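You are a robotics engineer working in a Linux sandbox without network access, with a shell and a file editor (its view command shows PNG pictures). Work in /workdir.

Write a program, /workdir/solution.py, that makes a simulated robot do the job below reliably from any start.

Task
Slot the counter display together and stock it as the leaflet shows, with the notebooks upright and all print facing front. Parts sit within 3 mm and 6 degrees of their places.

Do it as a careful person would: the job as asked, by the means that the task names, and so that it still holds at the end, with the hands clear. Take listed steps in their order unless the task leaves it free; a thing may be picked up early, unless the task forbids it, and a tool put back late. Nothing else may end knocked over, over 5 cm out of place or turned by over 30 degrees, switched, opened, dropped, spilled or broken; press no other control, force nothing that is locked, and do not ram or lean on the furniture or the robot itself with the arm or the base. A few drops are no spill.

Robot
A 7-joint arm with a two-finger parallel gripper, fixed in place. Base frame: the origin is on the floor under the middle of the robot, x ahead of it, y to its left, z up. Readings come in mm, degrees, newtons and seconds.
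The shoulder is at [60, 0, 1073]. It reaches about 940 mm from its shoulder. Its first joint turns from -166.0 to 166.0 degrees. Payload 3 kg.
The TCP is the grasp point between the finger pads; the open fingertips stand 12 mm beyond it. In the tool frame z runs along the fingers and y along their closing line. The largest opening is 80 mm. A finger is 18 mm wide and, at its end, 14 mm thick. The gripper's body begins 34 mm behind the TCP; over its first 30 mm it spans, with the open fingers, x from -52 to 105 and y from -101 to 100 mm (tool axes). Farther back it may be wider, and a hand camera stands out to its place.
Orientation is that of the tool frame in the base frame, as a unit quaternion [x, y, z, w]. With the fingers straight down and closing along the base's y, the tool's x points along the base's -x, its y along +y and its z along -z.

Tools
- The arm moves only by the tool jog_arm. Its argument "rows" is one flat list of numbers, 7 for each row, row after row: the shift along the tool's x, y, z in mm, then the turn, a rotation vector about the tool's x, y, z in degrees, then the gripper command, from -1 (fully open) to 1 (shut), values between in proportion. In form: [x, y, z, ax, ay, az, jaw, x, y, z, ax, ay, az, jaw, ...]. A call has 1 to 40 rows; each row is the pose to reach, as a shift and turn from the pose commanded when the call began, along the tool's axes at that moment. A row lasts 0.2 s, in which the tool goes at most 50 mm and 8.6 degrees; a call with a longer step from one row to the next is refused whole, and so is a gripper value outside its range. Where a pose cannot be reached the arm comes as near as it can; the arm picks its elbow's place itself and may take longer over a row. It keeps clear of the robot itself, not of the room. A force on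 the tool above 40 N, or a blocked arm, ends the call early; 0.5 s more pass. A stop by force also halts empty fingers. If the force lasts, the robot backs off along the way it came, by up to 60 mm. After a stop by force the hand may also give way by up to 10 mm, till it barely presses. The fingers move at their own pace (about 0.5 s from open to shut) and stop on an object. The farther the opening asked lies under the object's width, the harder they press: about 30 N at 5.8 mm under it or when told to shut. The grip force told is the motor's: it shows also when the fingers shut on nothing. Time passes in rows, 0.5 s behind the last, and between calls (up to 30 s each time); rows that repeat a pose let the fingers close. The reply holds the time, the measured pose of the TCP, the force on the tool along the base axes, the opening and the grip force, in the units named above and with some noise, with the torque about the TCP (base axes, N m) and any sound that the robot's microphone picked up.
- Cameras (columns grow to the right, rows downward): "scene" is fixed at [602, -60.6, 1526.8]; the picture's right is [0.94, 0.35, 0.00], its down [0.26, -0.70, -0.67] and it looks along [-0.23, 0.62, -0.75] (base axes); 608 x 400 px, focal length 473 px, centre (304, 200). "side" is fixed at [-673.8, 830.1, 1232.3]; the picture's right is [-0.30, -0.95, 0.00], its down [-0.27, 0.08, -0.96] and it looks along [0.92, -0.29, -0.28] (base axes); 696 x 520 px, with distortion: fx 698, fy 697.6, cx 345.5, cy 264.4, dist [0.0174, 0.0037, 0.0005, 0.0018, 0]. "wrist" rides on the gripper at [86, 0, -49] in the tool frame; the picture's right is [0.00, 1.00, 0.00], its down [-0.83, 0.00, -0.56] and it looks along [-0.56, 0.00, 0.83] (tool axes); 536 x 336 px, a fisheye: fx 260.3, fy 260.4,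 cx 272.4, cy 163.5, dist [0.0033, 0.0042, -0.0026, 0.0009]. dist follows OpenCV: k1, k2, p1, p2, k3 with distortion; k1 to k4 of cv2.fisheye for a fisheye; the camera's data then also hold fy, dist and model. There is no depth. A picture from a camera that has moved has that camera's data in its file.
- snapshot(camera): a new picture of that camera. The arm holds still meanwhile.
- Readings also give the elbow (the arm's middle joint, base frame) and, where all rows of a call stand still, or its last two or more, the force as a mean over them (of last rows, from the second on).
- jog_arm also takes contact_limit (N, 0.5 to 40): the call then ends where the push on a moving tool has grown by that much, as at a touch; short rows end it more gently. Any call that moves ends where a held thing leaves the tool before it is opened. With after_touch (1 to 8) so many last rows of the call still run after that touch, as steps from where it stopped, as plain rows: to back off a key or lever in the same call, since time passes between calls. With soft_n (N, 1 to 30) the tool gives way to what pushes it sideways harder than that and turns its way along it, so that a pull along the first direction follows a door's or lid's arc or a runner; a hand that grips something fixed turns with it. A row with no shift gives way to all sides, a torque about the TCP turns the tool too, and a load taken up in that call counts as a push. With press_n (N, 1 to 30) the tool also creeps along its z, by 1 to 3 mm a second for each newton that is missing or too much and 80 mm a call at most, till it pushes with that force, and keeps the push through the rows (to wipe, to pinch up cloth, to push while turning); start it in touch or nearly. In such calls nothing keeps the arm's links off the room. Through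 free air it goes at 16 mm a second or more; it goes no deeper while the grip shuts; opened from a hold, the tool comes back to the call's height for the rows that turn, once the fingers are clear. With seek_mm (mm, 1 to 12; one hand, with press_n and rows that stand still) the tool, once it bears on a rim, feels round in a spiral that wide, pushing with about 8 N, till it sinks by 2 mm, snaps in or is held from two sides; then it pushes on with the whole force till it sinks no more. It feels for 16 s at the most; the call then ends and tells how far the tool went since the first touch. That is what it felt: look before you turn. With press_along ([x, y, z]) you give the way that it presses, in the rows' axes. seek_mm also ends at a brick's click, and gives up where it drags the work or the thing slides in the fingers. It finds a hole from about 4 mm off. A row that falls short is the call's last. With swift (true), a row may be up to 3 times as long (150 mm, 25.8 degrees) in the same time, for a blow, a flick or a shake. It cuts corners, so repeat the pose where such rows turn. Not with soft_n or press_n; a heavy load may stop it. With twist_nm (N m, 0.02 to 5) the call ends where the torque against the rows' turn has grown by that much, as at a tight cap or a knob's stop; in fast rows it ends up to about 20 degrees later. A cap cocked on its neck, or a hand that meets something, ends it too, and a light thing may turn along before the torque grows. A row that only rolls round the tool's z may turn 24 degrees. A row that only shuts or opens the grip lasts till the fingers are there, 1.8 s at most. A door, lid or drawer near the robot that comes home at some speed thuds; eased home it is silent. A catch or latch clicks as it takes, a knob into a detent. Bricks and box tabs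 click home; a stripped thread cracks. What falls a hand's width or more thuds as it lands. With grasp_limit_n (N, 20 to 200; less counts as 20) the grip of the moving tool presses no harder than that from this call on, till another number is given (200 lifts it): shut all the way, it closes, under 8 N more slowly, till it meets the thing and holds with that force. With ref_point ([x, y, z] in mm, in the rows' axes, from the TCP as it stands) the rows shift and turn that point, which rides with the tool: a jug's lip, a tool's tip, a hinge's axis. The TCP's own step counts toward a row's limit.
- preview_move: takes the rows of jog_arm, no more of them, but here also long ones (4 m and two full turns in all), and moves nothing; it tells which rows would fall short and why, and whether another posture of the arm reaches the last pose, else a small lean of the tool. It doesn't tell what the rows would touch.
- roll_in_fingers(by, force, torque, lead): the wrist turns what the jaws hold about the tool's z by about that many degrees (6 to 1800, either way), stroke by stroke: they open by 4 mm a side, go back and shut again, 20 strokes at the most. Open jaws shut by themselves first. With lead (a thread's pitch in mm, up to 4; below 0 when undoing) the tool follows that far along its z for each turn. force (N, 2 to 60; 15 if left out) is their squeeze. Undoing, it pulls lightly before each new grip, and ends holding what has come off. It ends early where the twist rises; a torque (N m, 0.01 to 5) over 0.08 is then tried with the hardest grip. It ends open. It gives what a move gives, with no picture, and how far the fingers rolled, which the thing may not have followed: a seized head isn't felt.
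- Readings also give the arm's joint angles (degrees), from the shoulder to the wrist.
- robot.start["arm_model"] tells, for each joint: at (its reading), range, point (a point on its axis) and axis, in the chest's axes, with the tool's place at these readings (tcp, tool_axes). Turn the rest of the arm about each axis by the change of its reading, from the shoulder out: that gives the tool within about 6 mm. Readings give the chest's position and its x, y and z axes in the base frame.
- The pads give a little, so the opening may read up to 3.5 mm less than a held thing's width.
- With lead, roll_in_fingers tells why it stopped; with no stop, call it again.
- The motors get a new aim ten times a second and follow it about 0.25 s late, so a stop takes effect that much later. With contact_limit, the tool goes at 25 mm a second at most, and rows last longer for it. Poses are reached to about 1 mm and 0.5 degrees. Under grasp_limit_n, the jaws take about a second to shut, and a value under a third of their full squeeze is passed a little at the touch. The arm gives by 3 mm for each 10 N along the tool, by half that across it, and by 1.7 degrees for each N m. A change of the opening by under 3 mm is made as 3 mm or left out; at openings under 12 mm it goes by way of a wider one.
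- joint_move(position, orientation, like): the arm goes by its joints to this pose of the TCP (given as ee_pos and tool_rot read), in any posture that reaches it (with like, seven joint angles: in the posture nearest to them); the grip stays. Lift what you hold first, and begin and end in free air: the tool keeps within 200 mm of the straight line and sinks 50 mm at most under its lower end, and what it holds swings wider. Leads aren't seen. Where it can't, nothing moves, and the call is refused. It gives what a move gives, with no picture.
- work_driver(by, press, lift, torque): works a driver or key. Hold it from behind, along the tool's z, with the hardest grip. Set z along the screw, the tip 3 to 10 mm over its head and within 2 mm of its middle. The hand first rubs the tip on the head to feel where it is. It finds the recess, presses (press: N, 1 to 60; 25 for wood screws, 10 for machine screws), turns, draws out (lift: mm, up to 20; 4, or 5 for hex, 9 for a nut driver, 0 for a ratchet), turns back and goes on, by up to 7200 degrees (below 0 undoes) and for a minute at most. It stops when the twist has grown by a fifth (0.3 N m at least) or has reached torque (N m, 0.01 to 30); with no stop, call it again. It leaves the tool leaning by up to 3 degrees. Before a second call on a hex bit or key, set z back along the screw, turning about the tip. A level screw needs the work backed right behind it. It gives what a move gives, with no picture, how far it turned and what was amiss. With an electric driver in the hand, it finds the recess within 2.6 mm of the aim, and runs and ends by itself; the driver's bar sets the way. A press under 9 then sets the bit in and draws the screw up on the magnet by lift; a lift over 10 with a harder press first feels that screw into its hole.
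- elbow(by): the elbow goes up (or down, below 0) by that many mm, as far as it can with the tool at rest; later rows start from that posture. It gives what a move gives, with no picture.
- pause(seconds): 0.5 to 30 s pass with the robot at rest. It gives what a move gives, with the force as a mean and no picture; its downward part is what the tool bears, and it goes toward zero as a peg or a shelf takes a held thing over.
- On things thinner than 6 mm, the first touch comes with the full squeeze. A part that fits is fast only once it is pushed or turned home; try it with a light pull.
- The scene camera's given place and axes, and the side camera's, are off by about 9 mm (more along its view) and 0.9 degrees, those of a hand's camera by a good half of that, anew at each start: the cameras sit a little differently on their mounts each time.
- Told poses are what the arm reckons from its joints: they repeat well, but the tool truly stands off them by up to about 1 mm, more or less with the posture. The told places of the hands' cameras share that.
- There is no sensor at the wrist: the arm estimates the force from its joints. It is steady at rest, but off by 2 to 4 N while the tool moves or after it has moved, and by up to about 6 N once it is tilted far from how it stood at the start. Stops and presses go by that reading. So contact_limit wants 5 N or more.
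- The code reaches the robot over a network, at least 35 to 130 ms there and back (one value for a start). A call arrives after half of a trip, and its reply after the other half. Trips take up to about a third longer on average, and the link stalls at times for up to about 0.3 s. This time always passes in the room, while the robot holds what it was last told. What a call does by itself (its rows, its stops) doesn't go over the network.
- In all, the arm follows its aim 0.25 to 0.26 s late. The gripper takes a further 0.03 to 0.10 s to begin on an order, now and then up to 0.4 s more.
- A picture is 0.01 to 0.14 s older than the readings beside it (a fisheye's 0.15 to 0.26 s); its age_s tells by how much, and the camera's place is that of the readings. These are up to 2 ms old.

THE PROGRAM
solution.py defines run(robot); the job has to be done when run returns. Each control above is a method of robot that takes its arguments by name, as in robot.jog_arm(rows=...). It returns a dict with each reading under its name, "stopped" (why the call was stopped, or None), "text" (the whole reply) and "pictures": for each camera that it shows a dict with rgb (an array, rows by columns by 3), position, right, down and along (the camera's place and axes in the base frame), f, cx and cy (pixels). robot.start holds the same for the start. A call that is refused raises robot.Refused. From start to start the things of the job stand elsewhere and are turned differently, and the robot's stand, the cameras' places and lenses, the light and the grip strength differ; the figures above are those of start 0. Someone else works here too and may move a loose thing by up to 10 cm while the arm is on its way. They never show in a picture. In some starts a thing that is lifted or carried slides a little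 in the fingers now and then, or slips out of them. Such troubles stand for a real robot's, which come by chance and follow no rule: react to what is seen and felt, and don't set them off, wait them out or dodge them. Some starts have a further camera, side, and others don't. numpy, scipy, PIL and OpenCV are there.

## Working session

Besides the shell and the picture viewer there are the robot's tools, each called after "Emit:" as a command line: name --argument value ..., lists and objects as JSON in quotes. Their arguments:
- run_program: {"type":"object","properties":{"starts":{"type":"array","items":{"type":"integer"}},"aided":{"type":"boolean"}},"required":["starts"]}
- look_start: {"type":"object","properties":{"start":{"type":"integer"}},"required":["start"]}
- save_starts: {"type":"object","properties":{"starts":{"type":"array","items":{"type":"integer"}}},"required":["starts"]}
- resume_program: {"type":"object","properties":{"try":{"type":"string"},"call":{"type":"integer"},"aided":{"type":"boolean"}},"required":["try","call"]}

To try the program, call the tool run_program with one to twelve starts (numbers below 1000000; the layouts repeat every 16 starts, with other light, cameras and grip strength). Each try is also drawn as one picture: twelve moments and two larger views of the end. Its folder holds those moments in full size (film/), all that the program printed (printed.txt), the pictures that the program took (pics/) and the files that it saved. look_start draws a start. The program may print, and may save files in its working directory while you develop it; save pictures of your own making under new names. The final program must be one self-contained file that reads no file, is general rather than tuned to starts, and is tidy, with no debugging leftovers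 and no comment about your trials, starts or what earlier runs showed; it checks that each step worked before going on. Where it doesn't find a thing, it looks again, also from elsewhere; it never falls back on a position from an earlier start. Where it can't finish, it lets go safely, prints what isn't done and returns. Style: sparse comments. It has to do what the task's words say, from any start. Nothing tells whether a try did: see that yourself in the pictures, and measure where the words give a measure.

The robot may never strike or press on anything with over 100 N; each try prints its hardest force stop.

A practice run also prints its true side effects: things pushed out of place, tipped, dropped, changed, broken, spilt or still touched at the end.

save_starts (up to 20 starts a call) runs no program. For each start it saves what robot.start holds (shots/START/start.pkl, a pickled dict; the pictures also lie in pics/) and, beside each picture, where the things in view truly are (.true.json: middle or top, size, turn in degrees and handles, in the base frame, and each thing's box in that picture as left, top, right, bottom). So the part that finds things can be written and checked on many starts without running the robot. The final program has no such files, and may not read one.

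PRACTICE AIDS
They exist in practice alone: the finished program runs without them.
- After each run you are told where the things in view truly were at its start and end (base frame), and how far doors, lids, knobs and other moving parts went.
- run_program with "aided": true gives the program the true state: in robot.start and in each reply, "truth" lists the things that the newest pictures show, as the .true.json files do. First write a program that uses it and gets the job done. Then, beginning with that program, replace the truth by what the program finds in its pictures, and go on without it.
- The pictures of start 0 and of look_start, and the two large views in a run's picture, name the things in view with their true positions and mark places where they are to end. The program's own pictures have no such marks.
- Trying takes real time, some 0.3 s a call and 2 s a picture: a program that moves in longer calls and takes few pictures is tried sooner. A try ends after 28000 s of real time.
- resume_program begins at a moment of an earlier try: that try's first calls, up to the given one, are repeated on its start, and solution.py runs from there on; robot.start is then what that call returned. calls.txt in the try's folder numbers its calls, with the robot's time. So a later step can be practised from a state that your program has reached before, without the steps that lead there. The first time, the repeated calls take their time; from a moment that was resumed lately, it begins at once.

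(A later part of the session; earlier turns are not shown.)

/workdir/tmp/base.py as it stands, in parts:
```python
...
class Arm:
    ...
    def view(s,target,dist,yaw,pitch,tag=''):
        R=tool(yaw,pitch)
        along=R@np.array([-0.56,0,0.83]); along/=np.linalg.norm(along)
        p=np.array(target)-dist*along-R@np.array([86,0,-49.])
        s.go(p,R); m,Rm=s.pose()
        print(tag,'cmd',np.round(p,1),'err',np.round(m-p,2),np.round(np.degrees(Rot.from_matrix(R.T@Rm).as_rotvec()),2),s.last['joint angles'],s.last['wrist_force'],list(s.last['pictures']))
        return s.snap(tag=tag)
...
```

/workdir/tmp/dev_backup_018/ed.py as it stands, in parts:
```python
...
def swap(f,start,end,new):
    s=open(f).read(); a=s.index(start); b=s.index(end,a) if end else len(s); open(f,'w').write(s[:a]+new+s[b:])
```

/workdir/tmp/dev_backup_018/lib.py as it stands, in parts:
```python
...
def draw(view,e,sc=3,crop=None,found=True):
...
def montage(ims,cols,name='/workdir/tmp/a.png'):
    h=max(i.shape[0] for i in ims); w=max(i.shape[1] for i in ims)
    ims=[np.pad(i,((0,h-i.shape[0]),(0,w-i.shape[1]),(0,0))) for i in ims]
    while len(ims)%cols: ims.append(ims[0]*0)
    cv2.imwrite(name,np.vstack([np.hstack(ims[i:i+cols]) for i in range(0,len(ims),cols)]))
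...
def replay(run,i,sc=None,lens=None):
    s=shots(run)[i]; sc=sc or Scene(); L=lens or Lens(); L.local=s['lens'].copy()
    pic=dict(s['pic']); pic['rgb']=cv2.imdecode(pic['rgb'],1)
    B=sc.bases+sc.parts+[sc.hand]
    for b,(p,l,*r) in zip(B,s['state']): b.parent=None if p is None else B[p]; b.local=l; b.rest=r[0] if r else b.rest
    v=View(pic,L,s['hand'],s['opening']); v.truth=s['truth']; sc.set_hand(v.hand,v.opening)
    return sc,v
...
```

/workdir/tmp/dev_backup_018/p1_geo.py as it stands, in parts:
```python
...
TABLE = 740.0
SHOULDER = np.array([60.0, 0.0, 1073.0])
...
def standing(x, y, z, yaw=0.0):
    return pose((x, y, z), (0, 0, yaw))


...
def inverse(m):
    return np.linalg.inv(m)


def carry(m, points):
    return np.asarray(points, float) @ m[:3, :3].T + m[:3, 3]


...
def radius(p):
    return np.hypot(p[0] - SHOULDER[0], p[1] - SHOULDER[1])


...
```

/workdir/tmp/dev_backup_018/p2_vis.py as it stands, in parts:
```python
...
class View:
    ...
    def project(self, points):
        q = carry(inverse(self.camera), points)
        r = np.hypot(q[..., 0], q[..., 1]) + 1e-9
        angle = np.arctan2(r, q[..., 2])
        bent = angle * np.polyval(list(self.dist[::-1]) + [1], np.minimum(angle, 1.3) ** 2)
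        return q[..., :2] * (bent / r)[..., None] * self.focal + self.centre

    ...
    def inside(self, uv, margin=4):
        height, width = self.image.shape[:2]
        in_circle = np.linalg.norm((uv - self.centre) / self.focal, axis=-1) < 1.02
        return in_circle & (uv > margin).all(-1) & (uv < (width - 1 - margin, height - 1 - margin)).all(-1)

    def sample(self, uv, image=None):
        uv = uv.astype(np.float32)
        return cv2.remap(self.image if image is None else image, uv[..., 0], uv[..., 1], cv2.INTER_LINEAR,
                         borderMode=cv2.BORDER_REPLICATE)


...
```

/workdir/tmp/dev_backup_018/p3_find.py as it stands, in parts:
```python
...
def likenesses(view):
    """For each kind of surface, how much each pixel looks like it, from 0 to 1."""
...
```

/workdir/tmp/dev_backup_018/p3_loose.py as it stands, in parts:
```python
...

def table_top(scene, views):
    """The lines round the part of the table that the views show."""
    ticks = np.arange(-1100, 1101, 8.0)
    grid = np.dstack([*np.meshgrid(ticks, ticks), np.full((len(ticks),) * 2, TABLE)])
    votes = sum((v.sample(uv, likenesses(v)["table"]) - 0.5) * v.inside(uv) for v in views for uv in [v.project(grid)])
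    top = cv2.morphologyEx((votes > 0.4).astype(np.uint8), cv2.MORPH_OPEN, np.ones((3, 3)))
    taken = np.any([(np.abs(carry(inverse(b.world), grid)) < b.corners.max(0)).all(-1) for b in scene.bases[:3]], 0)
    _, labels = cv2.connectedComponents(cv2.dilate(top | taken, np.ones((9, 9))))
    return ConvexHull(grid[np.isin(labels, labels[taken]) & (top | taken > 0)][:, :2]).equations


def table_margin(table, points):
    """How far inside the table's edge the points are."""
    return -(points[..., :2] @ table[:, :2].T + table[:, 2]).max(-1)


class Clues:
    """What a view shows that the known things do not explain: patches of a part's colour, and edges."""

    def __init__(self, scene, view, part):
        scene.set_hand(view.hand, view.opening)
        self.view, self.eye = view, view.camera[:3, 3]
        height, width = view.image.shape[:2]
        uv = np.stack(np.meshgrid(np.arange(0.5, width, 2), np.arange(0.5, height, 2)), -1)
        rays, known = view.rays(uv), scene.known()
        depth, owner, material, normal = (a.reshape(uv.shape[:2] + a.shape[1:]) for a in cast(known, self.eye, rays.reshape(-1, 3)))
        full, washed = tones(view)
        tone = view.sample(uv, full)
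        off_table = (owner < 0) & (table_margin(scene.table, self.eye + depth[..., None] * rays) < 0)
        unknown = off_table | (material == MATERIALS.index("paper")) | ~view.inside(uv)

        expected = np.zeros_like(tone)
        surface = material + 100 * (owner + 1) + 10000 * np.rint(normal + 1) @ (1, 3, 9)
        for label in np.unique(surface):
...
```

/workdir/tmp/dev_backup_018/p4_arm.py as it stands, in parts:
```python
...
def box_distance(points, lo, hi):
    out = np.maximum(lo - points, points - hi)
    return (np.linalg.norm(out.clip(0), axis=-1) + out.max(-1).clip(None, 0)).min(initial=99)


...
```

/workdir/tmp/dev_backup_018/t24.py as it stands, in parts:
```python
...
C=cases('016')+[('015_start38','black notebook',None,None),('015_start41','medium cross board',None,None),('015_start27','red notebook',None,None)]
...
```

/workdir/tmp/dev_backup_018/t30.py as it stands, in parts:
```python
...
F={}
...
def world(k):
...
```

```bash
cd /workdir/dev; cat hooks.txt; echo ------; cat x4.txt; echo ------; cat x5.txt; echo -----; cat t28.py; echo ----; cat t30.py; echo ---; cat mkres.py; echo ---; cat resume.txt | head -30; cat build.py; cat summ.py
```

```text
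# ================================================================ dev hooks
import pickle, time


def fmt(a):
    if isinstance(a, str) or a is None: return str(a)
    if isinstance(a, (float, np.floating)): return '%.2f' % a
    if isinstance(a, (list, tuple, np.ndarray)): return '[' + ' '.join(fmt(x) for x in a) + ']'
    return str(a)


class Stop(Exception): pass


NOTES, SHOTS, STATE = [], [], {}
LOUD = ("=====", "trouble", "slide", "end", "stop!", "plan")


def note(*a):
    line = ' '.join(map(fmt, a))
    NOTES.append(line)
    if a[0] in LOUD and a[0] != "=====": print(STATE.get('part', ''), line)
    if a[0] == "=====": STATE['part'] = a[1]


TRUE_NAMES = {"plinth": "display plinth", "header": "header sign"}


def truth_check(job, truth):
    T = truth['things'] if isinstance(truth, dict) else truth
    out = []
    for b in job.scene.known():
        name = TRUE_NAMES.get(b.name, "display notebook" if "notebook" in b.name else b.name)
        mine = [t for t in T if t['name'] == name]
        if not mine or b.name == "leaflet" or b.parent is job.scene.hand and job.scene.hand.local is None: continue
        mid = (b.corners.min(0) + b.corners.max(0)) / 2
        if "notebook" in b.name: mid[0] = 0
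        c = carry(b.world, mid)
        t = min(mine, key=lambda t: np.linalg.norm(t['centre'] - c))
        d = (t['centre'] - c) @ b.world[:3, :3]
        if len(mine) < (4 if "notebook" in name else 2 if "side" in name else 1) and np.linalg.norm(d) > 40: continue
        key = id(b)
        if np.linalg.norm(d - STATE.get(key, 0)) > 2.5:
            STATE[key] = d
            out.append('%s off %s tilt %s' % (b.name, fmt(d.round(1)), t.get('tilt')))
    if out: note("TRUTH", len(SHOTS) - 1, '; '.join(out))


class Spy:
    def __init__(self, robot):
        self._r, self.start, self.Refused, self.n = robot, robot.start, robot.Refused, 0

    def __getattr__(self, name):
        f = getattr(self._r, name)

        def call(**k):
            r = f(**k)
            self.n += 1
            self.last = r
            if 'heard' in r['text']: note("heard", self.n, [l for l in r['text'].split('\n') if 'heard' in l])
            return r
        return call


_look, _run = Arm.look, run


def look(self):
    view = _look(self)
    job, r = STATE['job'], self.robot.last
    job.scene.set_hand(view.hand, view.opening)
    bodies = job.scene.bases + job.scene.parts + [job.scene.hand]
    pic = dict(r['pictures']['wrist'])
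    pic['rgb'] = cv2.imencode('.png', pic['rgb'])[1]
    SHOTS.append(dict(last_held=self.last_held, mount=self.mount, table=job.scene.table, done=[bodies.index(b) for b in job.done], dragged={bodies.index(b): m for b, m in job.dragged.items()}, jaw=self.jaw, pic=pic, hand=view.hand, opening=view.opening, lens=self.lens.local, truth=r.get('truth'), call=self.robot.n,
                      state=[(bodies.index(b.parent) if b.parent else None, b.local, b.rest) for b in bodies], reading={k: v for k, v in self.reading.items() if k not in ('pictures', 'truth', 'text')}))
    note("look", len(SHOTS) - 1, "call", self.robot.n, "t", self.reading['t'], view.hand[:3, 3])
    if r.get('truth') and STATE.get('part'): truth_check(job, r['truth'])
    return view


Arm.look = look


def run(robot):
    job = STATE['job'] = Job(Spy(robot))
    t = time.time()
    try:
        job.run()
    finally:
        note("end", job.robot.n, "calls", len(SHOTS), "pictures", job.arm.reading['t'], "s; real", time.time() - t, "cpu", time.process_time())
        open('notes.txt', 'w').write('\n'.join(NOTES) + '\n')
        pickle.dump(SHOTS, open('shots.pkl', 'wb'))
------
# practice drops during the real job
X_CHANCE = 0.4
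X_SKIP = ("header",)
_transfer, _close_on, _getattr = Job.transfer, Job.close_on, Spy.__getattr__


def x_transfer(self, step):
    rng = STATE.setdefault('rng', np.random.default_rng(int(abs(self.scene.plinth.local[0, 3]) * 100)))
    seen = STATE.setdefault('seen', set())
    STATE['arm_drop'] = step.part not in seen and step.part.name not in X_SKIP and rng.random() < X_CHANCE and int(rng.integers(3, 26))
    seen.add(step.part)
    try:
        _transfer(self, step)
    finally:
        STATE['drop'] = STATE['arm_drop'] = None


def x_close_on(self, part, hold):
    _close_on(self, part, hold)
    STATE['drop'] = STATE.pop('arm_drop', None)


def x_getattr(self, name):
    f = _getattr(self, name)
    if name != 'jog_arm': return f

    def call(**k):
        rows, left = np.reshape(k['rows'], (-1, 7)), STATE.get('drop')
        if not left or 'contact_limit' in k: return f(**k)
        if left >= len(rows):
            STATE['drop'] = max(left - len(rows), 1)
            return f(**k)
        rows = np.vstack([rows[:left + 2], rows[[min(left + 1, len(rows) - 1)] * 2]])
        rows[left:, 6] = 0.65
        STATE['drop'] = None
        f(rows=rows.ravel().tolist())
        r = f(rows=[0, 0, 0, 0, 0, 0, 1.0] * 3)
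        note("X drop", STATE['part'], r['ee_pos'], "shot", len(SHOTS))
        return dict(r, stopped="a held thing left the tool")
    return call


Job.transfer, Job.close_on, Spy.__getattr__ = x_transfer, x_close_on, x_getattr
------
def x_truth(self, part):
    T = self.robot.snapshot(camera="wrist")["truth"]
    T = T['things'] if isinstance(T, dict) else T
    name = "display notebook" if "notebook" in part.name else part.name
    c = carry(part.world, part.corners.mean(0))
    m = sorted((t for t in T if t['name'] == name), key=lambda t: np.linalg.norm(t['centre'] - c))
    return (m[0]['centre'], m[0]['tilt'], m[0]['yaw']) if m else None


def x_run(self):
    self.survey()
    arm, sc = self.arm, self.scene
    x, y = sc.board_holder.local[:2, 3]
    k = int(np.argmin([np.hypot(x - a, y - b) for a, b in ((170, 688), (128, 635), (133, 792), (228, 766), (192, 699))]))
    part = [sc.boards[0], sc.boards[1], sc.sides[1], sc.sides[0], sc.boards[1]][k]
    step = {s.part: s for s in self.steps}[part]
    note("=====", part.name, arm.reading["t"])
    H = part.corners[:, 2].max()
    cloud = self.cloud(part)
    allp = np.vstack([carry(b.world, b.skin) for b in sc.known() if b is not part and b is not sc.hand])
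    best = (-99, None)
    hold = self.choose(step)[1]
    for az, r, yaw in itertools.product(np.arange(-45, 46, 3) + bearing(sc.plinth.local[:3, 3]), range(450, 680, 25), range(0, 360, 20)):
        m = standing(*polar(az, r, TABLE), yaw)
        lo, hi = np.array([part.corners[:, 0].min(), -20, -99]), np.array([part.corners[:, 0].max(), H + 20, 400])
        g = min(box_distance(carry(inverse(m), allp[::3]), lo, hi), table_margin(sc.table, carry(m, list(itertools.product((lo[0], hi[0]), (lo[1], hi[1]), [0])))).min())
        if g > best[0]:
            g = min(g, clearance(m @ grasp(0, 12, 1, H - 25), cloud), clearance(m @ pose(turn=(-15, 0, 0)) @ hold, cloud))
            if g > best[0] and in_reach(m @ grasp(0, 12, 1, H - 25)) and in_reach(m @ hold): best = (g, m)
    m = best[1]
    self.take(part, hold)
    arm.move(shifted(arm.pose, z=self.lift_for(part)), step=8)
    goal = m @ pose((0, 0, 1), (-15, 0, 0)) @ inverse(part.local)
    self.travel(shifted(goal, z=40))
    arm.move(shifted(goal, z=40), step=25)
    arm.feel(goal, step=3)
    last = arm.pose @ part.local
    arm.held = None
    arm.grip(60)
    arm.move(shifted(arm.pose, z=60), step=10)
    self.find_fallen(part, last)
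    note("end found", part.local[2, :3], x_truth(self, part))
    if abs(part.local[2, 1]) > 0.99:
        long = 0 if np.ptp(part.corners[:, 0]) > 150 else 2
        d = part.world[:3, long]
        opening = 80 if long == 0 else 50
        c = carry(part.world, part.middle)
        hands = [pointing_down((*c[:2], TABLE + 4 + FINGERTIP), np.degrees(np.arctan2(d[1], d[0])) + a) for a in (90, -90)]
        h = max(hands, key=lambda h: clearance(h, self.cloud(part)) if in_reach(h) else -99)
        arm.grip(opening)
        self.come_to(shifted(h, z=20))
        arm.sound(shifted(h, z=-6))
        for shift, turn, n in (((15, 0, 0), 0, 6), ((0, 15, 0), 0, 6), ((-15, -15, 0), 0, 3), ((0, 0, 0), 15, 6), ((0, 0, 0), -15, 10)):
            before, p = x_truth(self, part), arm.pose
            ok = arm.follow(between(p, p @ pose(shift, (0, 0, turn)), 5), press_n=n)
            after = x_truth(self, part)
            note("end drag", shift, turn, n, ok, (arm.pose - p)[:3, 3], "part", np.subtract(after[0], before[0]), after[2] - before[2], arm.reading["wrist_force"])
        arm.move(shifted(arm.pose, z=30), step=8)
    try:
        self.rescue(step)
        note("end rescued", x_truth(self, part))
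    except (Trouble, Lost) as t:
        note("trouble", str(t))


Job.run = x_run
-----
# offline rescue planning on the practice drops (earlier fallen parts left out)
from t24 import *
import lib,pickle
try: F=pickle.load(open('/workdir/tmp/found%s.pkl'%sys.argv[1],'rb'))
except Exception: F={}
class A: held=None
found={}
for k in range(int(sys.argv[1]),int(sys.argv[2])):
    sc,views,part,p=setup(k,found)
    if k not in F: F[k]=part.local if find_loose(sc,views,part,pose(p)) else None; pickle.dump(F,open('/workdir/tmp/found%s.pkl'%sys.argv[1],'wb'))
    if F[k] is None: print(k,part.name,'not found'); continue
    found[k]=(sc.parts.index(part),F[k])
    if len(sys.argv)>3 and str(k) not in sys.argv[3].split(','): continue
    part.put(None,F[k]); err=np.linalg.norm(truth_of(sc,views,part))
    for b in sc.parts:
        if b.parent is None: b.local=None
    part.put(None,F[k]); sc.hand.local=None
    j=J0(sc); j.arm=A; j.steps=leaflet_steps(sc); j.done=[]
    step=[s for s in j.steps if s.part is part][0]
    t=time.time(); o='%d %s err=%.1f up=%s z=%.0f: '%(k,part.name,err,part.local[2,:3],carry(part.local,part.middle)[2]-TABLE)
    lib.DEBUG='v' in sys.argv
    if part is sc.header: o+='header'
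    elif tilt_of(part.world@DOWN)<40 and j.choose(step)[0]>1.5: o+='direct'
    elif j.raising(part): o+='raise'
    else:
        try:
            h,g=j.regrasp(step); o+='w=%.0f tilt %.0f->%.0f up=%s'%(width(part,h),tilt_of(part.local@h),tilt_of(g@h),g[2,:3])
        except Lost as e: o+='LOST'
    lib.DEBUG=False
    print(o,'%.0fs'%(time.time()-t),flush=True)
----
# pictures of given drop cases with the found pose
from t24 import *
import lib,pickle
F={}
for a in (0,17): F.update(pickle.load(open('/workdir/tmp/found%s.pkl'%a,'rb')))
def world(k):
    found={}
    for j in range(k):
        if C[j][0]==C[k][0] and F.get(j) is not None:
            sc,views,part,p=setup(j,found); found[j]=(sc.parts.index(part),F[j])
    sc,views,part,p=setup(k,found)
    for b in sc.parts:
        if b.parent is None: b.local=None
    part.put(None,F[k]); sc.hand.local=None
    class A: held=None
    j=J0(sc); j.arm=A; j.steps=leaflet_steps(sc); j.done=[]
    return sc,views,part,j,[s for s in j.steps if s.part is part][0]
if __name__=='__main__':
    ims=[]
    for k in map(int,sys.argv[1].split(',')):
        sc,views,part,j,step=world(k)
        c=carry(part.world,part.middle); print(k,'radius %.0f'%radius(c))
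        for v in (views[1],views[2]):
            u,w=(np.array([536,336])-v.project(c)).astype(int); u=np.clip(u,130,406); w=np.clip(w,105,231)
            im=draw(v,Edges(sc,v,[part],3),2,(u-130,w-105,u+130,w+105)); cv2.putText(im,str(k),(5,20),0,.7,(0,255,255),2); ims.append(im)
    montage(ims,4)
---
# mkres.py RUN SHOT : writes resume.txt, which restores the program's state at that picture; prints the call to resume at
from lib import *
import base64
s=dict(shots(sys.argv[1])[int(sys.argv[2])]); [s.pop(k) for k in ('pic','truth')]
def plain(o):
    if isinstance(o,np.ndarray): return ('A',o.tolist())
    if isinstance(o,dict): return {k:plain(v) for k,v in o.items()}
    if isinstance(o,(list,tuple)): return [plain(v) for v in o]
    return float(o) if isinstance(o,np.floating) else o
s.pop('reading')
open('resume.txt','w').write('''
def x_unplain(o):
    if isinstance(o, tuple): return np.array(o[1])
    if isinstance(o, dict): return {k: x_unplain(v) for k, v in o.items()}
    return [x_unplain(v) for v in o] if isinstance(o, list) else o
X_STATE = x_unplain(%r)


def x_arm_init(self, robot):
    self.robot, self.reading = robot, robot.start
    self.lens, self.fix, self.jaw = Lens(), np.eye(4), X_STATE['jaw']
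    self.held = self.last_held = None
    self.mount, self.lens.local = X_STATE['mount'], X_STATE['lens']


def x_restore(self):
    sc = self.scene
    B = sc.bases + sc.parts + [sc.hand]
    for b, (p, l, r) in zip(B, X_STATE['state']):
        b.parent, b.local, b.rest = None if p is None else B[p], l, r
        if b.parent is sc.hand: self.arm.held = b
    sc.table, self.done = X_STATE['table'], [B[k] for k in X_STATE['done']]
    self.dragged = {B[k]: m for k, m in X_STATE['dragged'].items()}
    self.steps = [s for s in self.steps if s.part not in self.done]
    self.views = [self.arm.look()]
    self.arm.last_held = X_STATE.get('last_held')


Arm.__init__, Job.survey = x_arm_init, x_restore
'''%plain(s))
print('resume at call',s['call']-1)
---

def x_unplain(o):
    if isinstance(o, tuple): return np.array(o[1])
    if isinstance(o, dict): return {k: x_unplain(v) for k, v in o.items()}
    return [x_unplain(v) for v in o] if isinstance(o, list) else o
X_STATE = x_unplain({'mount': ('A', [[-0.0001824870745925963, -0.8268356937171449, -0.5624435103134852, 86.23419784642624], [0.9999998900614077, -0.0003938309376641712, 0.0002545080872943765, -0.21331268253157482], [-0.0004319440259644353, -0.5624434020348003, 0.8268356746850479, -49.102770096351065], [0.0, 0.0, 0.0, 1.0]]), 'table': ('A', [[-0.7071067811865475, -0.7071067811865475, 390.3229432149742], [-0.6976166831546625, -0.7164711881047885, 388.6290560319974], [-0.0, -1.0, -108.0], [0.4775133204198623, 0.8786245095725466, -961.6736262599691], [0.8944271909999159, -0.4472135954999579, -842.5504139219207], [0.7071067811865476, -0.7071067811865476, -560.0285706997457], [-1.0, 0.0, -156.0], [-0.7071067811865476, 0.7071067811865476, -622.2539674441618], [0.1414213562373095, 0.9899494936611665, -1005.7886855597452], [0.0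, 1.0, -996.0], [1.0, -0.0, -1100.0], [0.7071067811865476, 0.7071067811865476, -1074.8023074035523]]), 'done': [], 'dragged': {}, 'jaw': 0.0, 'hand': ('A', [[0.6345193682654626, 0.7729064736921382, 0.0008684588539731824, 321.49024574830077], [0.7729069603020879, -0.6345189014257984, -0.0007710058256195777, 274.0757788176513], [-4.48618359193343e-05, 0.0011604560223732077, -0.9999993256643906, 777.3013791798168], [0.0, 0.0, 0.0, 1.0]]), 'opening': 39.8, 'lens': ('A', [[0.9999727751083618, 0.0044921748946996284, 0.005854007755118556, 3.521973535955985], [-0.004476311747935032, 0.9999862817956329, -0.002720083395806066, 2.025578781113305], [-0.005866146538985933, 0.002693804978143629, 0.9999791656527265, -1.4511221403052383], [0.0, 0.0, 0.0, 1.0]]), 'call': 137, 'state': [[None, ('A', [[-0.6352321803026741, 0.7723212266330057, -1.947527696785433e-08, 433.2981331756583], [-0.7723212266329996, -0.6352321803026714, -1.1441363497412229e-07, 453.25161356373667], [-1.0073540155704354e-07, -5.763805300413528e-08, 0.9999999999999927, 740.0000004615306], [0.0, 0.0, 0.0, 1.0]]), None], [None, ('A', [[0.710080299641542, 0.7041207056044555, 2.4851825743216016e-07, 578.5894516134168], [-0.7041207056044937, 0.7100802996415374, 1.2114930739736083e-07, 189.68119840950604], [-9.116418289570032e-08, -2.61012587276815e-07, 0.9999999999999619, 739.9999861327198], [0.0, 0.0, 0.0, 1.0]]), None], [None, ('A', [[0.9882081074003195, 0.15311674130630798, 1.2836809010635373e-07, 169.57958485985324], [-0.15311674130632635, 0.9882081074003132, 1.484691540119871e-07, 688.8398789577733], [-1.0412127432777292e-07, -1.6637372533831416e-07, 0.9999999999999808, 739.999997161864], [0.0, 0.0, 0.0, 1.0]]), None], [None, ('A', [[0.6816808700810485, 0.7316496370295991, 2.0544907483569538e-08, 528.8656313374692],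 [-0.7316496370295994, 0.6816808700810479, 3.239130597946679e-08, 671.2067457913686], [9.694016853657232e-09, -3.7112207746304734e-08, 0.9999999999999994, 739.9999979977076], [0.0, 0.0, 0.0, 1.0]]), None], [1, ('A', [[0.9999999969523848, 7.064683292626611e-05, -3.323033769835156e-05, -58.001452796654384], [-7.061439650385977e-05, 0.9999995220974762, 0.0009750991881532405, -89.99266151910487], [3.32992094869213e-05, -0.0009750968386412725, 0.9999995240385456, 8.000371311930882], [0.0, 0.0, 0.0, 1.0]]), ('A', [[1.0, 0.0, 0.0, -58.0], [0.0, 1.0, 0.0, -90.0], [0.0, 0.0, 1.0, 8.0], [0.0, 0.0, 0.0, 1.0]])], [1, ('A', [[0.9999999991210373, -3.350791277173227e-05, 2.5202096813806694e-05, 58.00752110597645], [3.343826073254599e-05, 0.9999961942731632, 0.0027586810386463485, -90.01077876581354], [-2.529443854511851e-05, -0.0027586801935072847, 0.9999961945146498, 8.002636265401723], [0.0, 0.0, 0.0, 1.0]]), ('A', [[1.0, 0.0, 0.0, 58.0], [0.0, 1.0, 0.0, -90.0], [0.0, 0.0, 1.0, 8.0], [0.0, 0.0, 0.0, 1.0]])], [None, ('A', [[-0.7764883679702219, -3.495189101549671e-09, -0.6301315849939152, 363.8200372693824], [0.630131584993914, 1.5056730943737786e-08, -0.7764883679702224, 327.0939584927351], [1.2201695416869132e-08, -1.0000000000000004, -9.488947494040137e-09, 742.0000117429614], [0.0, 0.0, 0.0, 1.0]]), None], [2, ('A', [[0.9999991899275368, -0.0009026107894207094, -0.0008974619944531852, -0.21075248502325009], [0.0009137213703861708, 0.9999219830988979, 0.012457641382847833, -35.000567458711295], [0.0008861475757266287, -0.012458451321459051, 0.9999219978244023, 8.059688726478278], [0.0, 0.0, 0.0, 1.0]]), ('A', [[1.0, 0.0, 0.0, 0.0], [0.0, 1.0, 0.0, -35.0], [0.0, 0.0, 1.0, 8.0], [0.0, 0.0, 0.0, 1.0]])], [2, ('A', [[0.9999994650177768, -0.0010025908235278015, -0.00025451090717311115,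 -0.046088567911659606], [0.0010060135782451814, 0.999903928171374, 0.013824701231320482, 24.99608611996362], [0.00024062593725231705, -0.01382494987677949, 0.9999044018605292, 8.045863915768154], [0.0, 0.0, 0.0, 1.0]]), ('A', [[1.0, 0.0, 0.0, 0.0], [0.0, 1.0, 0.0, 25.0], [0.0, 0.0, 1.0, 8.0], [0.0, 0.0, 0.0, 1.0]])], [1, ('A', [[0.9999998589446464, 0.0005018416505459749, -0.0001739702417583137, -0.10152666676231435], [-0.000501161814606893, 0.999992323756652, 0.00388603456070468, -35.140670788006034], [0.0001759190803184254, -0.0038859468253166552, 0.9999924342062533, 7.972215284772637], [0.0, 0.0, 0.0, 1.0]]), ('A', [[1.0, 0.0, 0.0, 0.0], [0.0, 1.0, 0.0, -35.0], [0.0, 0.0, 1.0, 8.0], [0.0, 0.0, 0.0, 1.0]])], [1, ('A', [[0.9999806522350666, 0.006164100011593677, -0.0008360780931707665, -57.50300011750079], [-0.006164303753786692, 0.9999809713784021, -0.00024133035091783377, 25.11664115777936], [0.0008345745993382149, 0.00024647952104312425, 0.9999996213664701, 7.986100834870704], [0.0, 0.0, 0.0, 1.0]]), ('A', [[1.0, 0.0, 0.0, -57.0], [0.0, 1.0, 0.0, 25.0], [0.0, 0.0, 1.0, 8.0], [0.0, 0.0, 0.0, 1.0]])], [1, ('A', [[0.9995032232154429, 0.031206406015511293, 0.004412142964080602, 55.91225214114598], [-0.03143315818008413, 0.99722558225074, 0.06747662314830735, 25.675154078847008], [-0.002294198937807056, -0.06758178991613004, 0.9977110996290287, 7.985726550321158], [0.0, 0.0, 0.0, 1.0]]), ('A', [[1.0, 0.0, 0.0, 57.0], [0.0, 1.0, 0.0, 25.0], [0.0, 0.0, 1.0, 8.0], [0.0, 0.0, 0.0, 1.0]])], [1, ('A', [[0.9999989932470026, -0.0014051541736329043, -0.00019760245196897015, -56.97979839459269], [0.001404768151113493, 0.9999971309537282, -0.0019402862555274556, 89.83600765147685], [0.000200328286368389, 0.001940006716507345, 0.9999980981194501, 7.997826611745088], [0.0, 0.0, 0.0, 1.0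]]), ('A', [[1.0, 0.0, 0.0, -57.0], [0.0, 1.0, 0.0, 90.0], [0.0, 0.0, 1.0, 8.0], [0.0, 0.0, 0.0, 1.0]])], [1, ('A', [[0.9999928799987882, -0.0037460999078890796, -0.0004546286504261459, 56.31248482827588], [0.003745708963347729, 0.9999926169400579, -0.0008577468955703377, 90.2230669970109], [0.00045783849944205647, 0.0008560378818005034, 0.9999995287914158, 7.976008880306654], [0.0, 0.0, 0.0, 1.0]]), ('A', [[1.0, 0.0, 0.0, 57.0], [0.0, 1.0, 0.0, 90.0], [0.0, 0.0, 1.0, 8.0], [0.0, 0.0, 0.0, 1.0]])], [2, ('A', [[0.9999999948949695, -2.2120863287035145e-05, 9.85937520881317e-05, 0.04122738910199306], [2.212339816227891e-05, 0.9999999994247935, -2.5709286574757072e-05, 89.98815448423879], [-9.85931833198067e-05, 2.5711467672340976e-05, 0.9999999948091519, 8.026644531751645], [0.0, 0.0, 0.0, 1.0]]), ('A', [[1.0, 0.0, 0.0, 0.0], [0.0, 1.0, 0.0, 90.0], [0.0, 0.0, 1.0, 8.0], [0.0, 0.0, 0.0, 1.0]])], [None, ('A', [[0.6345193682654626, 0.7729064736921382, 0.0008684588539731824, 321.49024574830077], [0.7729069603020879, -0.6345189014257984, -0.0007710058256195777, 274.0757788176513], [-4.48618359193343e-05, 0.0011604560223732077, -0.9999993256643906, 777.3013791798168], [0.0, 0.0, 0.0, 1.0]]), None]]})


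def x_arm_init(self, robot):
    self.robot, self.reading = robot, robot.start
    self.lens, self.fix, self.jaw = Lens(), np.eye(4), X_STATE['jaw']
    self.held = self.last_held = None
    self.mount, self.lens.local = X_STATE['mount'], X_STATE['lens']


def x_restore(self):
    sc = self.scene
    B = sc.bases + sc.parts + [sc.hand]
    for b, (p, l, r) in zip(B, X_STATE['state']):
        b.parent, b.local, b.rest = None if p is None else B[p], l, r
        if b.parent is sc.hand: self.arm.held = b
    sc.table, self.done = X_STATE['table'], [B[k] for k in X_STATE['done']]
    self.dragged = {B[k]: m for k, m in X_STATE['dragged'].items()}
    self.steps = [s for s in self.steps if s.part not in self.done]
    self.views = [self.arm.look()]
    self.arm.last_held = X_STATE.get('last_held')


Arm.__init__, Job.survey = x_arm_init, x_restore
import sys,os,re
D=os.path.dirname(os.path.abspath(__file__))
s=''.join(open(D+'/'+f).read() for f in sorted(os.listdir(D)) if re.match(r'p\d_.*\.py$',f))
if sys.argv[1:]==['final']:
    s=''.join(l for l in s.splitlines(True) if not l.rstrip().endswith('#D'))
else:
    s+=open(D+'/hooks.txt').read()
    for f in sys.argv[1:]: s+='\n'+open(D+'/'+f).read()
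compile(s,'solution.py','exec')
open('/workdir/solution.py','w').write(s); print(len(s.splitlines()),'lines')
# summ.py RUNPREFIX : per part, the probes that it took
import sys,re,glob
for d in sorted(glob.glob('/workdir/runs/%s*'%sys.argv[1])):
    o=d.split('_start')[1].ljust(5)
    for l in open(d+'/notes.txt'):
        b=[[float(x) for x in s.split()] for s in re.findall(r'\[([-0-9. ]*)\]',l)]
        w=l.split()[0]
        if w=='=====': o+=' |'+l.split()[1][:3]
        if w=='toe': o+=' t%.0f'%b[1][2]
        if w=='stepped': o+=' s%.0f'%b[0][2]
        if w=='insert': o+=' %.0f'%b[1][2]
        if w=='slide': o+=' SLID'+l.split()[1]
        if w=='trouble': o+=' !'+l[8:50].strip()+'!'
        if w=='drag' and 'holder' in l or w=='drag' and 'plinth' in l: o+=' D'
        if w=='end': o+='  T'+l.split()[5]
    print(o)
```

```bash
cd /workdir/dev; cat lib.py; cat t22.py; cat t24.py; cat show.py; cat all8.sh; ls /workdir/runs 2>/dev/null | tail -50; ls /workdir
```

```text
import pickle,os,sys,time
D=os.path.dirname(os.path.abspath(__file__))
for f in sorted(os.listdir(D)):
    if f[0]=='p' and f[1].isdigit() and f.endswith('.py'): exec(compile(open(D+'/'+f).read(),f,'exec'))
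np.set_printoptions(precision=2,suppress=True,linewidth=200)
def load(d): return pickle.load(open('/workdir/runs/'+d+'/log.pkl','rb'))
def things(l):
    T=l['truth']; return T['things'] if isinstance(T,dict) else T
def hand_of(l):
    m=np.eye(4); m[:3,:3]=Rotation.from_quat(l['q']).as_matrix(); m[:3,3]=l['p']; return m
def set_truth(sc,T):
    for t in T:
        c=t['centre']; P=standing(c[0],c[1],TABLE,t['yaw'])
        if t['name']=='display plinth': sc.plinth.local=P
        if t['name']=='divider': sc.book_holder.local=P@standing(0,35,0)
        if t['name']=='medium cross board': sc.board_holder.local=P@standing(0,35,0)
def draw(view,e,sc=3,crop=None,found=True):
    im=cv2.resize(view.image.astype(np.uint8)[...,::-1],None,fx=sc,fy=sc,interpolation=cv2.INTER_CUBIC)
    if e is not None:
        f,s=e.match(1.0); sh=e.shifts()
        for uv,n,a,b,c in zip(e.uv,e.normal,f,s,sh):
            p=(uv+n*c+.5)*sc-.5
            col=(0,255,0) if b>.25 and abs(a-c)<.9 else (0,0,255)
            cv2.circle(im,(int(p[0]*16),int(p[1]*16)),16,col,-1,cv2.LINE_AA,4)
    im=im[::-1,::-1]
    if crop: im=im[crop[1]*sc:crop[3]*sc,crop[0]*sc:crop[2]*sc]
    return np.ascontiguousarray(im)
def montage(ims,cols,name='/workdir/tmp/a.png'):
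    h=max(i.shape[0] for i in ims); w=max(i.shape[1] for i in ims)
    ims=[np.pad(i,((0,h-i.shape[0]),(0,w-i.shape[1]),(0,0))) for i in ims]
    while len(ims)%cols: ims.append(ims[0]*0)
    cv2.imwrite(name,np.vstack([np.hstack(ims[i:i+cols]) for i in range(0,len(ims),cols)]))
def unproject(v,uv):
    q=(uv-v.centre)/v.focal; r=np.linalg.norm(q,axis=1)+1e-9; a=r.copy()
    for _ in range(4): a=r/np.polyval(list(v.dist[::-1])+[1],a**2)
    return np.c_[q/r[:,None]*np.sin(a)[:,None],np.cos(a)]@v.camera[:3,:3].T
RUNS=[d for d in sorted(os.listdir('/workdir/runs')) if d[:3] in('006','007') and os.path.exists('/workdir/runs/'+d+'/log.pkl')]
DEBUG=True
def fmt(a):
    if isinstance(a,str) or a is None: return str(a)
    if isinstance(a,(float,np.floating)): return '%.2f'%a
    if isinstance(a,(list,tuple,np.ndarray)): return '['+' '.join(fmt(x) for x in a)+']'
    return str(a)
def note(*a):
    if DEBUG: print(*map(fmt,a))
_S={}
def shots(run):
    import glob
    if run not in _S: _S[run]=pickle.load(open(glob.glob('/workdir/runs/'+run+'*/shots.pkl')[0] if '_' not in run else '/workdir/runs/'+run+'/shots.pkl','rb'))
    return _S[run]
def replay(run,i,sc=None,lens=None):
    s=shots(run)[i]; sc=sc or Scene(); L=lens or Lens(); L.local=s['lens'].copy()
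    pic=dict(s['pic']); pic['rgb']=cv2.imdecode(pic['rgb'],1)
    B=sc.bases+sc.parts+[sc.hand]
    for b,(p,l,*r) in zip(B,s['state']): b.parent=None if p is None else B[p]; b.local=l; b.rest=r[0] if r else b.rest
    v=View(pic,L,s['hand'],s['opening']); v.truth=s['truth']; sc.set_hand(v.hand,v.opening)
    return sc,v
def true_off(sc,v,b):
    T=v.truth['things'] if isinstance(v.truth,dict) else v.truth
    name={"plinth":"display plinth","header":"header sign"}.get(b.name,"display notebook" if "notebook" in b.name else b.name)
    mine=[t for t in T if t['name']==name]
    if not mine: return np.full(3,np.nan)
    mid=(b.corners.min(0)+b.corners.max(0))/2
    if 'notebook' in b.name: mid[0]=0
    c=carry(b.world,mid); t=min(mine,key=lambda t:np.linalg.norm(t['centre']-c))
    return t['centre']-c
class J0(Job):
    def __init__(s,sc): s.scene=sc
from lib import *
import lib,glob,re; lib.DEBUG=False
def cases(prefix):
    out=[]
    for d in sorted(glob.glob('/workdir/runs/%s*'%prefix)):
        for l in open(d+'/notes.txt'):
            if l.startswith('X drop'):
                m=re.match(r'X drop (\D+) (\d+) (\d+) \[(.*)\] shot (\d+)',l)
                if int(m[5])+4<=len(shots(os.path.basename(d))): out.append((os.path.basename(d),m[1],int(m[5]),np.array(m[4].split(),float)))
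    return out
if __name__=='__main__':
    ims=[]
    for k,(run,name,i,p) in enumerate(cases('016')):
        sc,v=replay(run,i+1); im=draw(v,None,1)[40:336,110:426].copy()
        cv2.putText(im,'%d %s'%(k,name[:8]),(3,16),0,.55,(0,255,255),2); ims.append(im)
    montage(ims,6)
# loose finder on the practice drops
from lib import *
import lib; lib.DEBUG=False
from t22 import cases
import pickle
C=cases('016')+[('015_start38','black notebook',None,None),('015_start41','medium cross board',None,None),('015_start27','red notebook',None,None)]
def setup(k,found):
    run,name,i,p=C[k]
    if i is None: i=len(shots(run))-4; p=shots(run)[i+1]['hand'][:3,3]
    sc,v=replay(run,i); L=v.lens
    views=[replay(run,i+j,sc,L)[1] for j in range(4)]
    prev=[j for j in range(k) if C[j][0]==run]
    for j in prev:
        if j in found: sc.parts[found[j][0]].put(None,found[j][1]); sc.parts[found[j][0]].rest=None
    part=[b for n,b in enumerate(sc.parts) if b.name==name and b.local is None and not any(j in found and found[j][0]==n for j in prev)][0]
    keep=L.local; sv=[replay(run,j,Scene(),L)[1] for j in range(3)]; L.local=keep
    sc.table=table_top(sc,sv); sc.set_hand(v.hand,v.opening)
    for b in sc.bases[:3]: refine(sc,views,{b:FLAT},(3,2,1))
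    return sc,views,part,p
def truth_of(sc,views,part):
    return min((true_off(sc,v,part) for v in views),key=lambda d:np.nan_to_num(np.linalg.norm(d),nan=999))
if __name__=='__main__':
    ims=[]
    for k in map(int,sys.argv[1].split(',')):
        sc,views,part,p=setup(k,{})
        t=time.time(); clues=[Clues(sc,v,part) for v in views]; t1=time.time()-t
        f=[(0,m) for m in likely_poses(clues,part,pose(p))]
        print(k,part.name,'%.1f %.1f'%(t1,time.time()-t))
        for s,m in f:
            part.local=m; print('   %.2f'%s,truth_of(sc,views,part),m[2,:3])
        for c in clues:
            a=np.dstack([(-c.maps[...,0]).clip(0,1)*.5,np.linalg.norm(c.maps[...,1:],axis=2),c.maps[...,0].clip(0,1)])*255
            a=cv2.resize(a.astype(np.uint8),None,fx=2,fy=2)
            o,_=outline_and_face(part)
            for u,v in c.view.project(carry(f[0][1],o)): cv2.circle(a,(round(u),round(v)),1,(255,255,255),-1)
            ims.append(np.ascontiguousarray(a[::-1,::-1]))
    montage(ims,4)
# show.py RUN i[,i..] [raw] : pictures with the model's edges
from lib import *
import lib; lib.DEBUG=False
run=sys.argv[1]; ims=[]; ii=[int(i) for i in sys.argv[2].split(',')]; k=3 if len(ii)==1 else 2 if len(ii)<5 else 1
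for i in ii:
    sc,v=replay(run,i)
    if 'fit' in sys.argv:
        b=min([b for b in sc.bases[:3] if b.local is not None],key=lambda b:np.linalg.norm(b.world[:2,3]-v.hand[:2,3])); refine(sc,[v],{b:FLAT})
    e=None if 'raw' in sys.argv else Edges(sc,v,[b for b in sc.known() if b is not sc.hand],3)
    im=draw(v,e,k); cv2.putText(im,str(i),(5,20),0,.7,(0,255,255),2); ims.append(im)
montage(ims,1 if len(ii)==1 else 2 if len(ii)<5 else 3)
export OMP_NUM_THREADS=1 OPENBLAS_NUM_THREADS=1
(timeout 560 python t8.py 0 1 2 3 4 5 6 7 > /tmp/a.txt 2>&1 &  timeout 560 python t8.py 8 9 10 11 12 13 14 15 > /tmp/b.txt 2>&1; wait); cat /tmp/a.txt /tmp/b.txt
012_start20
012_start22
013_start18
013_start20
013_start22
014_start10
014_start1005
014_start16
014_start18
014_start24
014_start28
014_start30
014_start35
014_start38
014_start41
015_start10
015_start1005
015_start16
015_start18
015_start23
015_start24
015_start27
015_start28
015_start30
015_start35
015_start38
015_start41
016_start1
016_start14
016_start15
016_start4
016_start5
016_start9
017_start15
017_start5
017_start9
018_start1
018_start10
018_start14
018_start15
018_start3
018_start5
018_start6
018_start9
019_start15
019_start5
019_start6
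019_start9
020_start5
021_start5
dev
pics
runs
shots
solution.py
start0
tmp
```

```bash
cd /workdir/dev; cat > t32.py <<'EOF'
# cache of the drop cases as plain worlds (poses only), for quick planning tests
from t30 import *
W={}
for k in range(35):
    if F.get(k) is None: continue
    sc,views,part,j,step=world(k)
    B=sc.bases+sc.parts
    W[k]=dict(run=C[k][0],state=[(B.index(b.parent) if b.parent in B else None,b.local,b.rest) for b in B],table=sc.table,part=B.index(part))
    c=carry(part.world,part.middle); b=min(sc.bases[:3],key=lambda b:box_distance(carry(inverse(b.world),c[None]),b.corners.min(0),b.corners.max(0)))
    print(k,C[k][0],part.name,'up',part.local[2,:3],'z %.0f r %.0f'%(c[2]-TABLE,radius(c)),b.name,carry(inverse(b.world),c)[:2].round(),flush=True)
pickle.dump(W,open('/workdir/tmp/worlds.pkl','wb'))
EOF
timeout 570 python t32.py
```

```text
0 016_start1 side board up [ 0.23 -0.93  0.29] z 25 r 490 book holder [-113.  -63.]
1 016_start1 low cross board up [-0.02 -0.88  0.47] z 24 r 590 board holder [ 26. -54.]
2 016_start1 medium cross board up [-0.   -0.53  0.85] z 41 r 663 board holder [-19.   5.]
3 016_start1 green notebook up [ 0.1  -0.88  0.47] z 40 r 584 plinth [ 49. -43.]
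4 016_start1 header up [-0.13  0.94 -0.31] z 57 r 614 plinth [ 76. -15.]
5 016_start1 black notebook up [-0.79  0.33  0.52] z 80 r 665 plinth [134. -79.]
6 016_start14 side board up [-1. -0. -0.] z 42 r 441 book holder [-67. -58.]
7 016_start14 low cross board up [-0.  1.  0.] z 2 r 565 plinth [  -6. -106.]
8 016_start14 medium cross board up [-0. -0.  1.] z 61 r 672 board holder [ 22. -32.]
11 016_start14 red notebook up [-0.  0.  1.] z 86 r 574 plinth [-54. -17.]
13 016_start15 low cross board up [0. 1. 0.] z 27 r 678 board holder [ 67. -97.]
14 016_start15 medium cross board up [-0.  1.  0.] z 28 r 742 board holder [ 48. -31.]
15 016_start15 blue notebook up [0.   0.55 0.84] z 75 r 551 book holder [33. -9.]
16 016_start15 black notebook up [-0.  0.  1.] z 64 r 608 plinth [-35.  90.]
17 016_start4 side board up [ 0.97 -0.   -0.25] z 32 r 609 plinth [-37.  94.]
18 016_start4 low cross board up [-0.  1.  0.] z 2 r 704 plinth [-80. -93.]
19 016_start4 medium cross board up [0. 1. 0.] z 27 r 665 board holder [  7. -77.]
20 016_start4 blue notebook up [0. 0. 1.] z 63 r 650 plinth [-78.  92.]
21 016_start4 header up [ 0.    0.99 -0.11] z 47 r 578 plinth [ 57. -89.]
22 016_start4 black notebook up [0. 0. 1.] z 64 r 643 book holder [-148.   11.]
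23 016_start5 side board up [ 0. -0.  1.] z 59 r 497 book holder [-156.   -9.]
24 016_start5 low cross board up [ 0. -0.  1.] z 49 r 623 board holder [ 29. -75.]
25 016_start5 medium cross board up [ 0. -1.  0.] z 31 r 674 board holder [108. -32.]
26 016_start5 blue notebook up [ 0.13  0.96 -0.24] z 26 r 706 plinth [-117.   41.]
27 016_start5 red notebook up [-0. -1.  0.] z 4 r 548 plinth [ 50. 106.]
28 016_start9 side board up [-1.  0. -0.] z 34 r 398 book holder [ -29. -186.]
29 016_start9 low cross board up [-0. -0.  1.] z 24 r 531 board holder [183.  19.]
30 016_start9 medium cross board up [-0.01  1.   -0.09] z 6 r 587 plinth [ -59. -112.]
31 016_start9 blue notebook up [ 0. -0.  1.] z 63 r 553 book holder [-146.  -66.]
32 015_start38 black notebook up [ 0.42  0.91 -0.  ] z 30 r 723 book holder [78. 14.]
33 015_start41 medium cross board up [-0. -0.  1.] z 46 r 615 board holder [  2. -35.]
34 015_start27 red notebook up [-0.  0.  1.] z 64 r 645 plinth [-12. 133.]
```

```bash
cd /workdir/dev; python - <<'EOF'
from lib import *
ims=[]
for run in ('018_start1','018_start10','018_start5','018_start14'):
    for i in (0,2):
        sc,v=replay(run,i); ims.append(draw(v,None,1))
sc,v=replay('021_start5',0); ims.append(draw(v,None,1))
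montage(ims,3)
EOF
```

```text
(no output)
```

View /workdir/tmp/a.png

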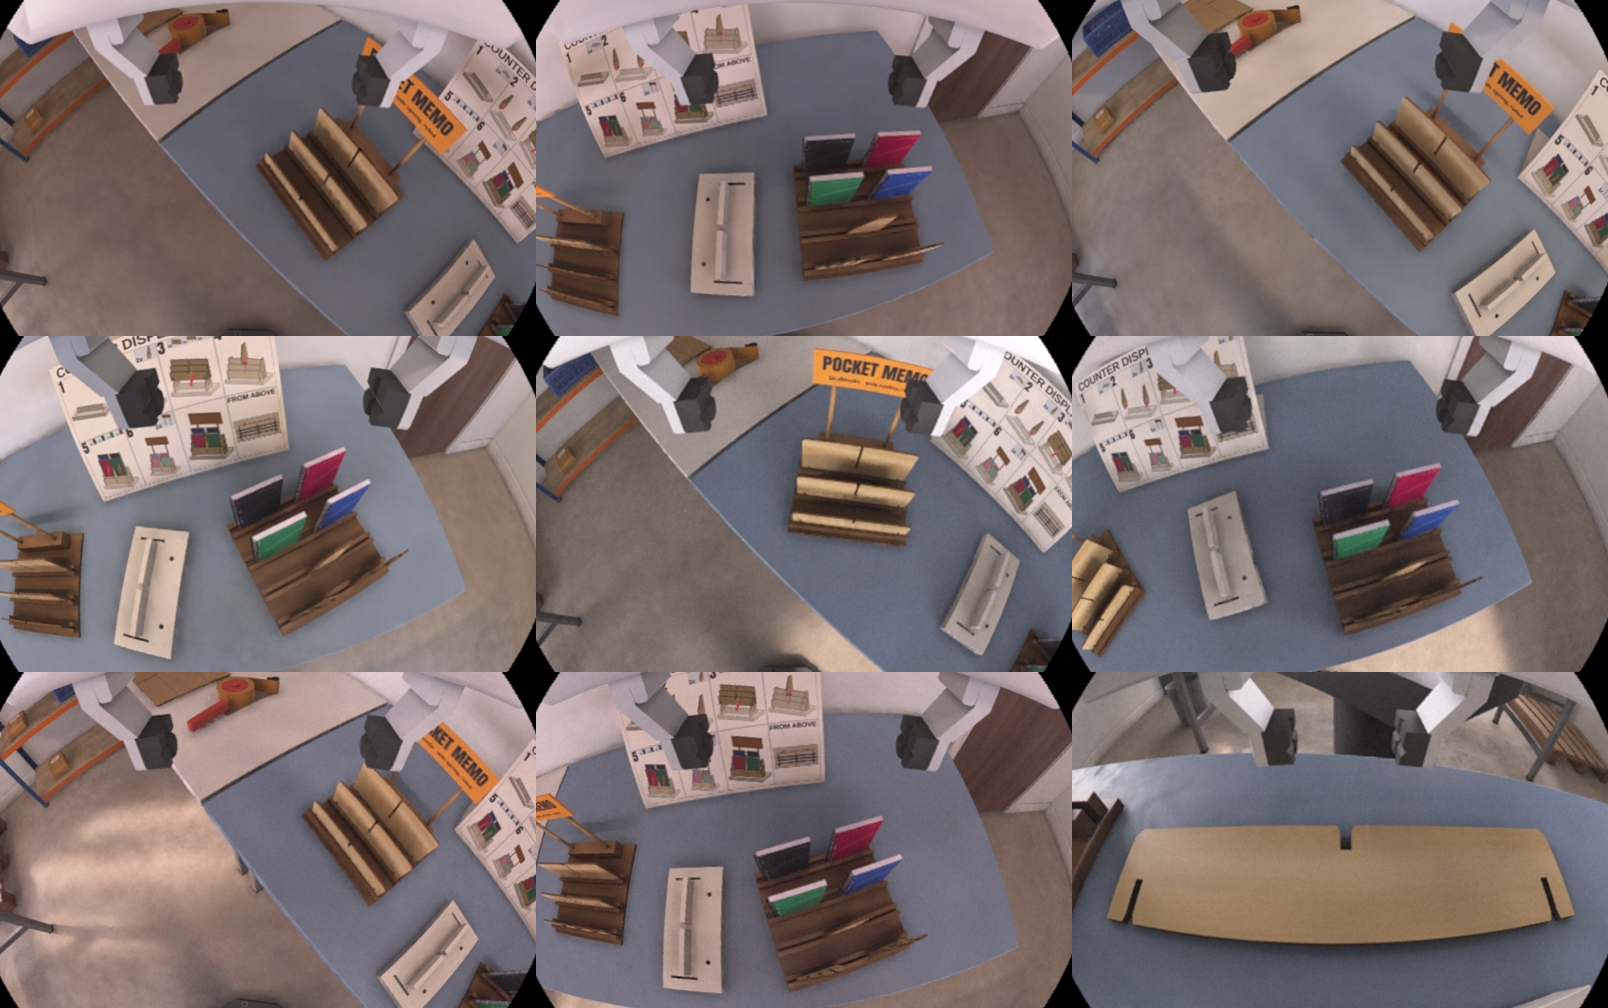

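```bash
cd /workdir/dev; cp -r /workdir/dev /workdir/tmp/dev_backup_021; cat ed.py; python - <<'EOF'
from ed import *
swap('p3_loose.py','def table_top(scene, views):','class Clues:','''def table_top(scene, views):
    """A frame on the table's front edge with y outwards, and the least and greatest x and y that the views show."""
    likes = [likenesses(view)["table"] - 0.5 for view in views]

    def votes(points):
        return sum(view.sample(uv, like) * view.inside(uv) for view, like in zip(views, likes) for uv in [view.project(points)])

    ticks = np.arange(-1100, 1101, 8.0)
    grid = np.dstack([*np.meshgrid(ticks, ticks), np.full((len(ticks),) * 2, TABLE)])
    top = cv2.morphologyEx((votes(grid) > 0.4).astype(np.uint8), cv2.MORPH_OPEN, np.ones((5, 5)))
    taken = np.any([(np.abs(carry(inverse(b.world), grid)) < b.corners.max(0)).all(-1) for b in scene.bases[:3]], 0)
    _, labels = cv2.connectedComponents(cv2.dilate(top | taken, np.ones((7, 7))))
    seen = grid[np.isin(labels, labels[taken]) & (top | taken > 0)]
    lines = ConvexHull(seen[:, :2]).equations
    *out, distance = max(((a, b, (a, b, c) @ np.r_[SHOULDER[:2], 1]) for a, b, c in lines), key=lambda line: line[2])
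    edge = standing(*SHOULDER[:2] - distance * np.array(out), TABLE, np.degrees(np.arctan2(-out[0], out[1])))
    line = np.outer(np.arange(-500, 501, 10), (1, 0, 0))
    for shift, turn, half in ((90, 15, 6), (9, 1.5, 3), (2, 0.3, 2)):
        frames = [edge @ standing(0, y, 0, yaw) for y in np.linspace(-shift, shift, 31) for yaw in np.linspace(-turn, turn, 31)]
        inner, outer = (votes(np.array([carry(frame, line + (0, y, 0)) for frame in frames])) for y in (-half, half))
        edge = frames[(inner - outer).sum(1).argmax()]
    x, y, _ = carry(inverse(edge), seen).T
    return edge, (x[y < 0].min(), y.min()), (x[y < 0].max(), 0)


def table_margin(table, points):
    """How far inside the table's edges the points are."""
    edge, lo, hi = table
    local = carry(inverse(edge), points)[..., :2]
    return np.minimum(local - lo, hi - local).min(-1)


''')
EOF
cat t31.py
```

```text
def sub(f,a,b,n=1):
    s=open(f).read(); assert s.count(a)>=1,(f,a); assert n!=1 or s.count(a)==1,(f,a,s.count(a)); open(f,'w').write(s.replace(a,b))
def swap(f,start,end,new):
    s=open(f).read(); a=s.index(start); b=s.index(end,a) if end else len(s); open(f,'w').write(s[:a]+new+s[b:])
# top-down rectified survey pictures with the table outline, for all layouts seen
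from lib import *
import lib,glob; lib.DEBUG=False
runs={}
for d in sorted(os.listdir('/workdir/runs')):
    if d[:3] in ('014','015','016','018') and os.path.exists('/workdir/runs/%s/shots.pkl'%d): runs[int(d.split('start')[1])%16]=d
print(runs)
ims=[]
for k,run in sorted(runs.items()):
    sc,v=replay(run,8); L=v.lens; keep=L.local
    sv=[replay(run,j,Scene(),L)[1] for j in range(3)]; L.local=keep
    xs=np.arange(-400,1200,4.); g=np.stack(np.meshgrid(xs,xs[::-1]),-1); g3=np.dstack([g,np.full(g.shape[:2],TABLE)])
    im=np.zeros(g3.shape); best=np.full(g.shape[:2],1e9)
    for w in sv:
        uv=w.project(g3); d=np.where(w.inside(uv),np.linalg.norm(uv-w.centre,axis=2),1e9); m=d<best; best[m]=d[m]; im[m]=w.sample(uv)[m]
    im=np.ascontiguousarray(im[...,::-1].astype(np.uint8))
    T=table_top(sc,sv); m=table_margin(T,g); im[np.abs(m)<2]=(0,0,255)
    for r in (400,700): cv2.circle(im,(115,299),r//4,(0,255,0),1)
    cv2.putText(im,str(k),(5,20),0,.7,(0,255,255),2); ims.append(im[:370])
    import lib; lib._S.clear()
montage(ims,5)
```

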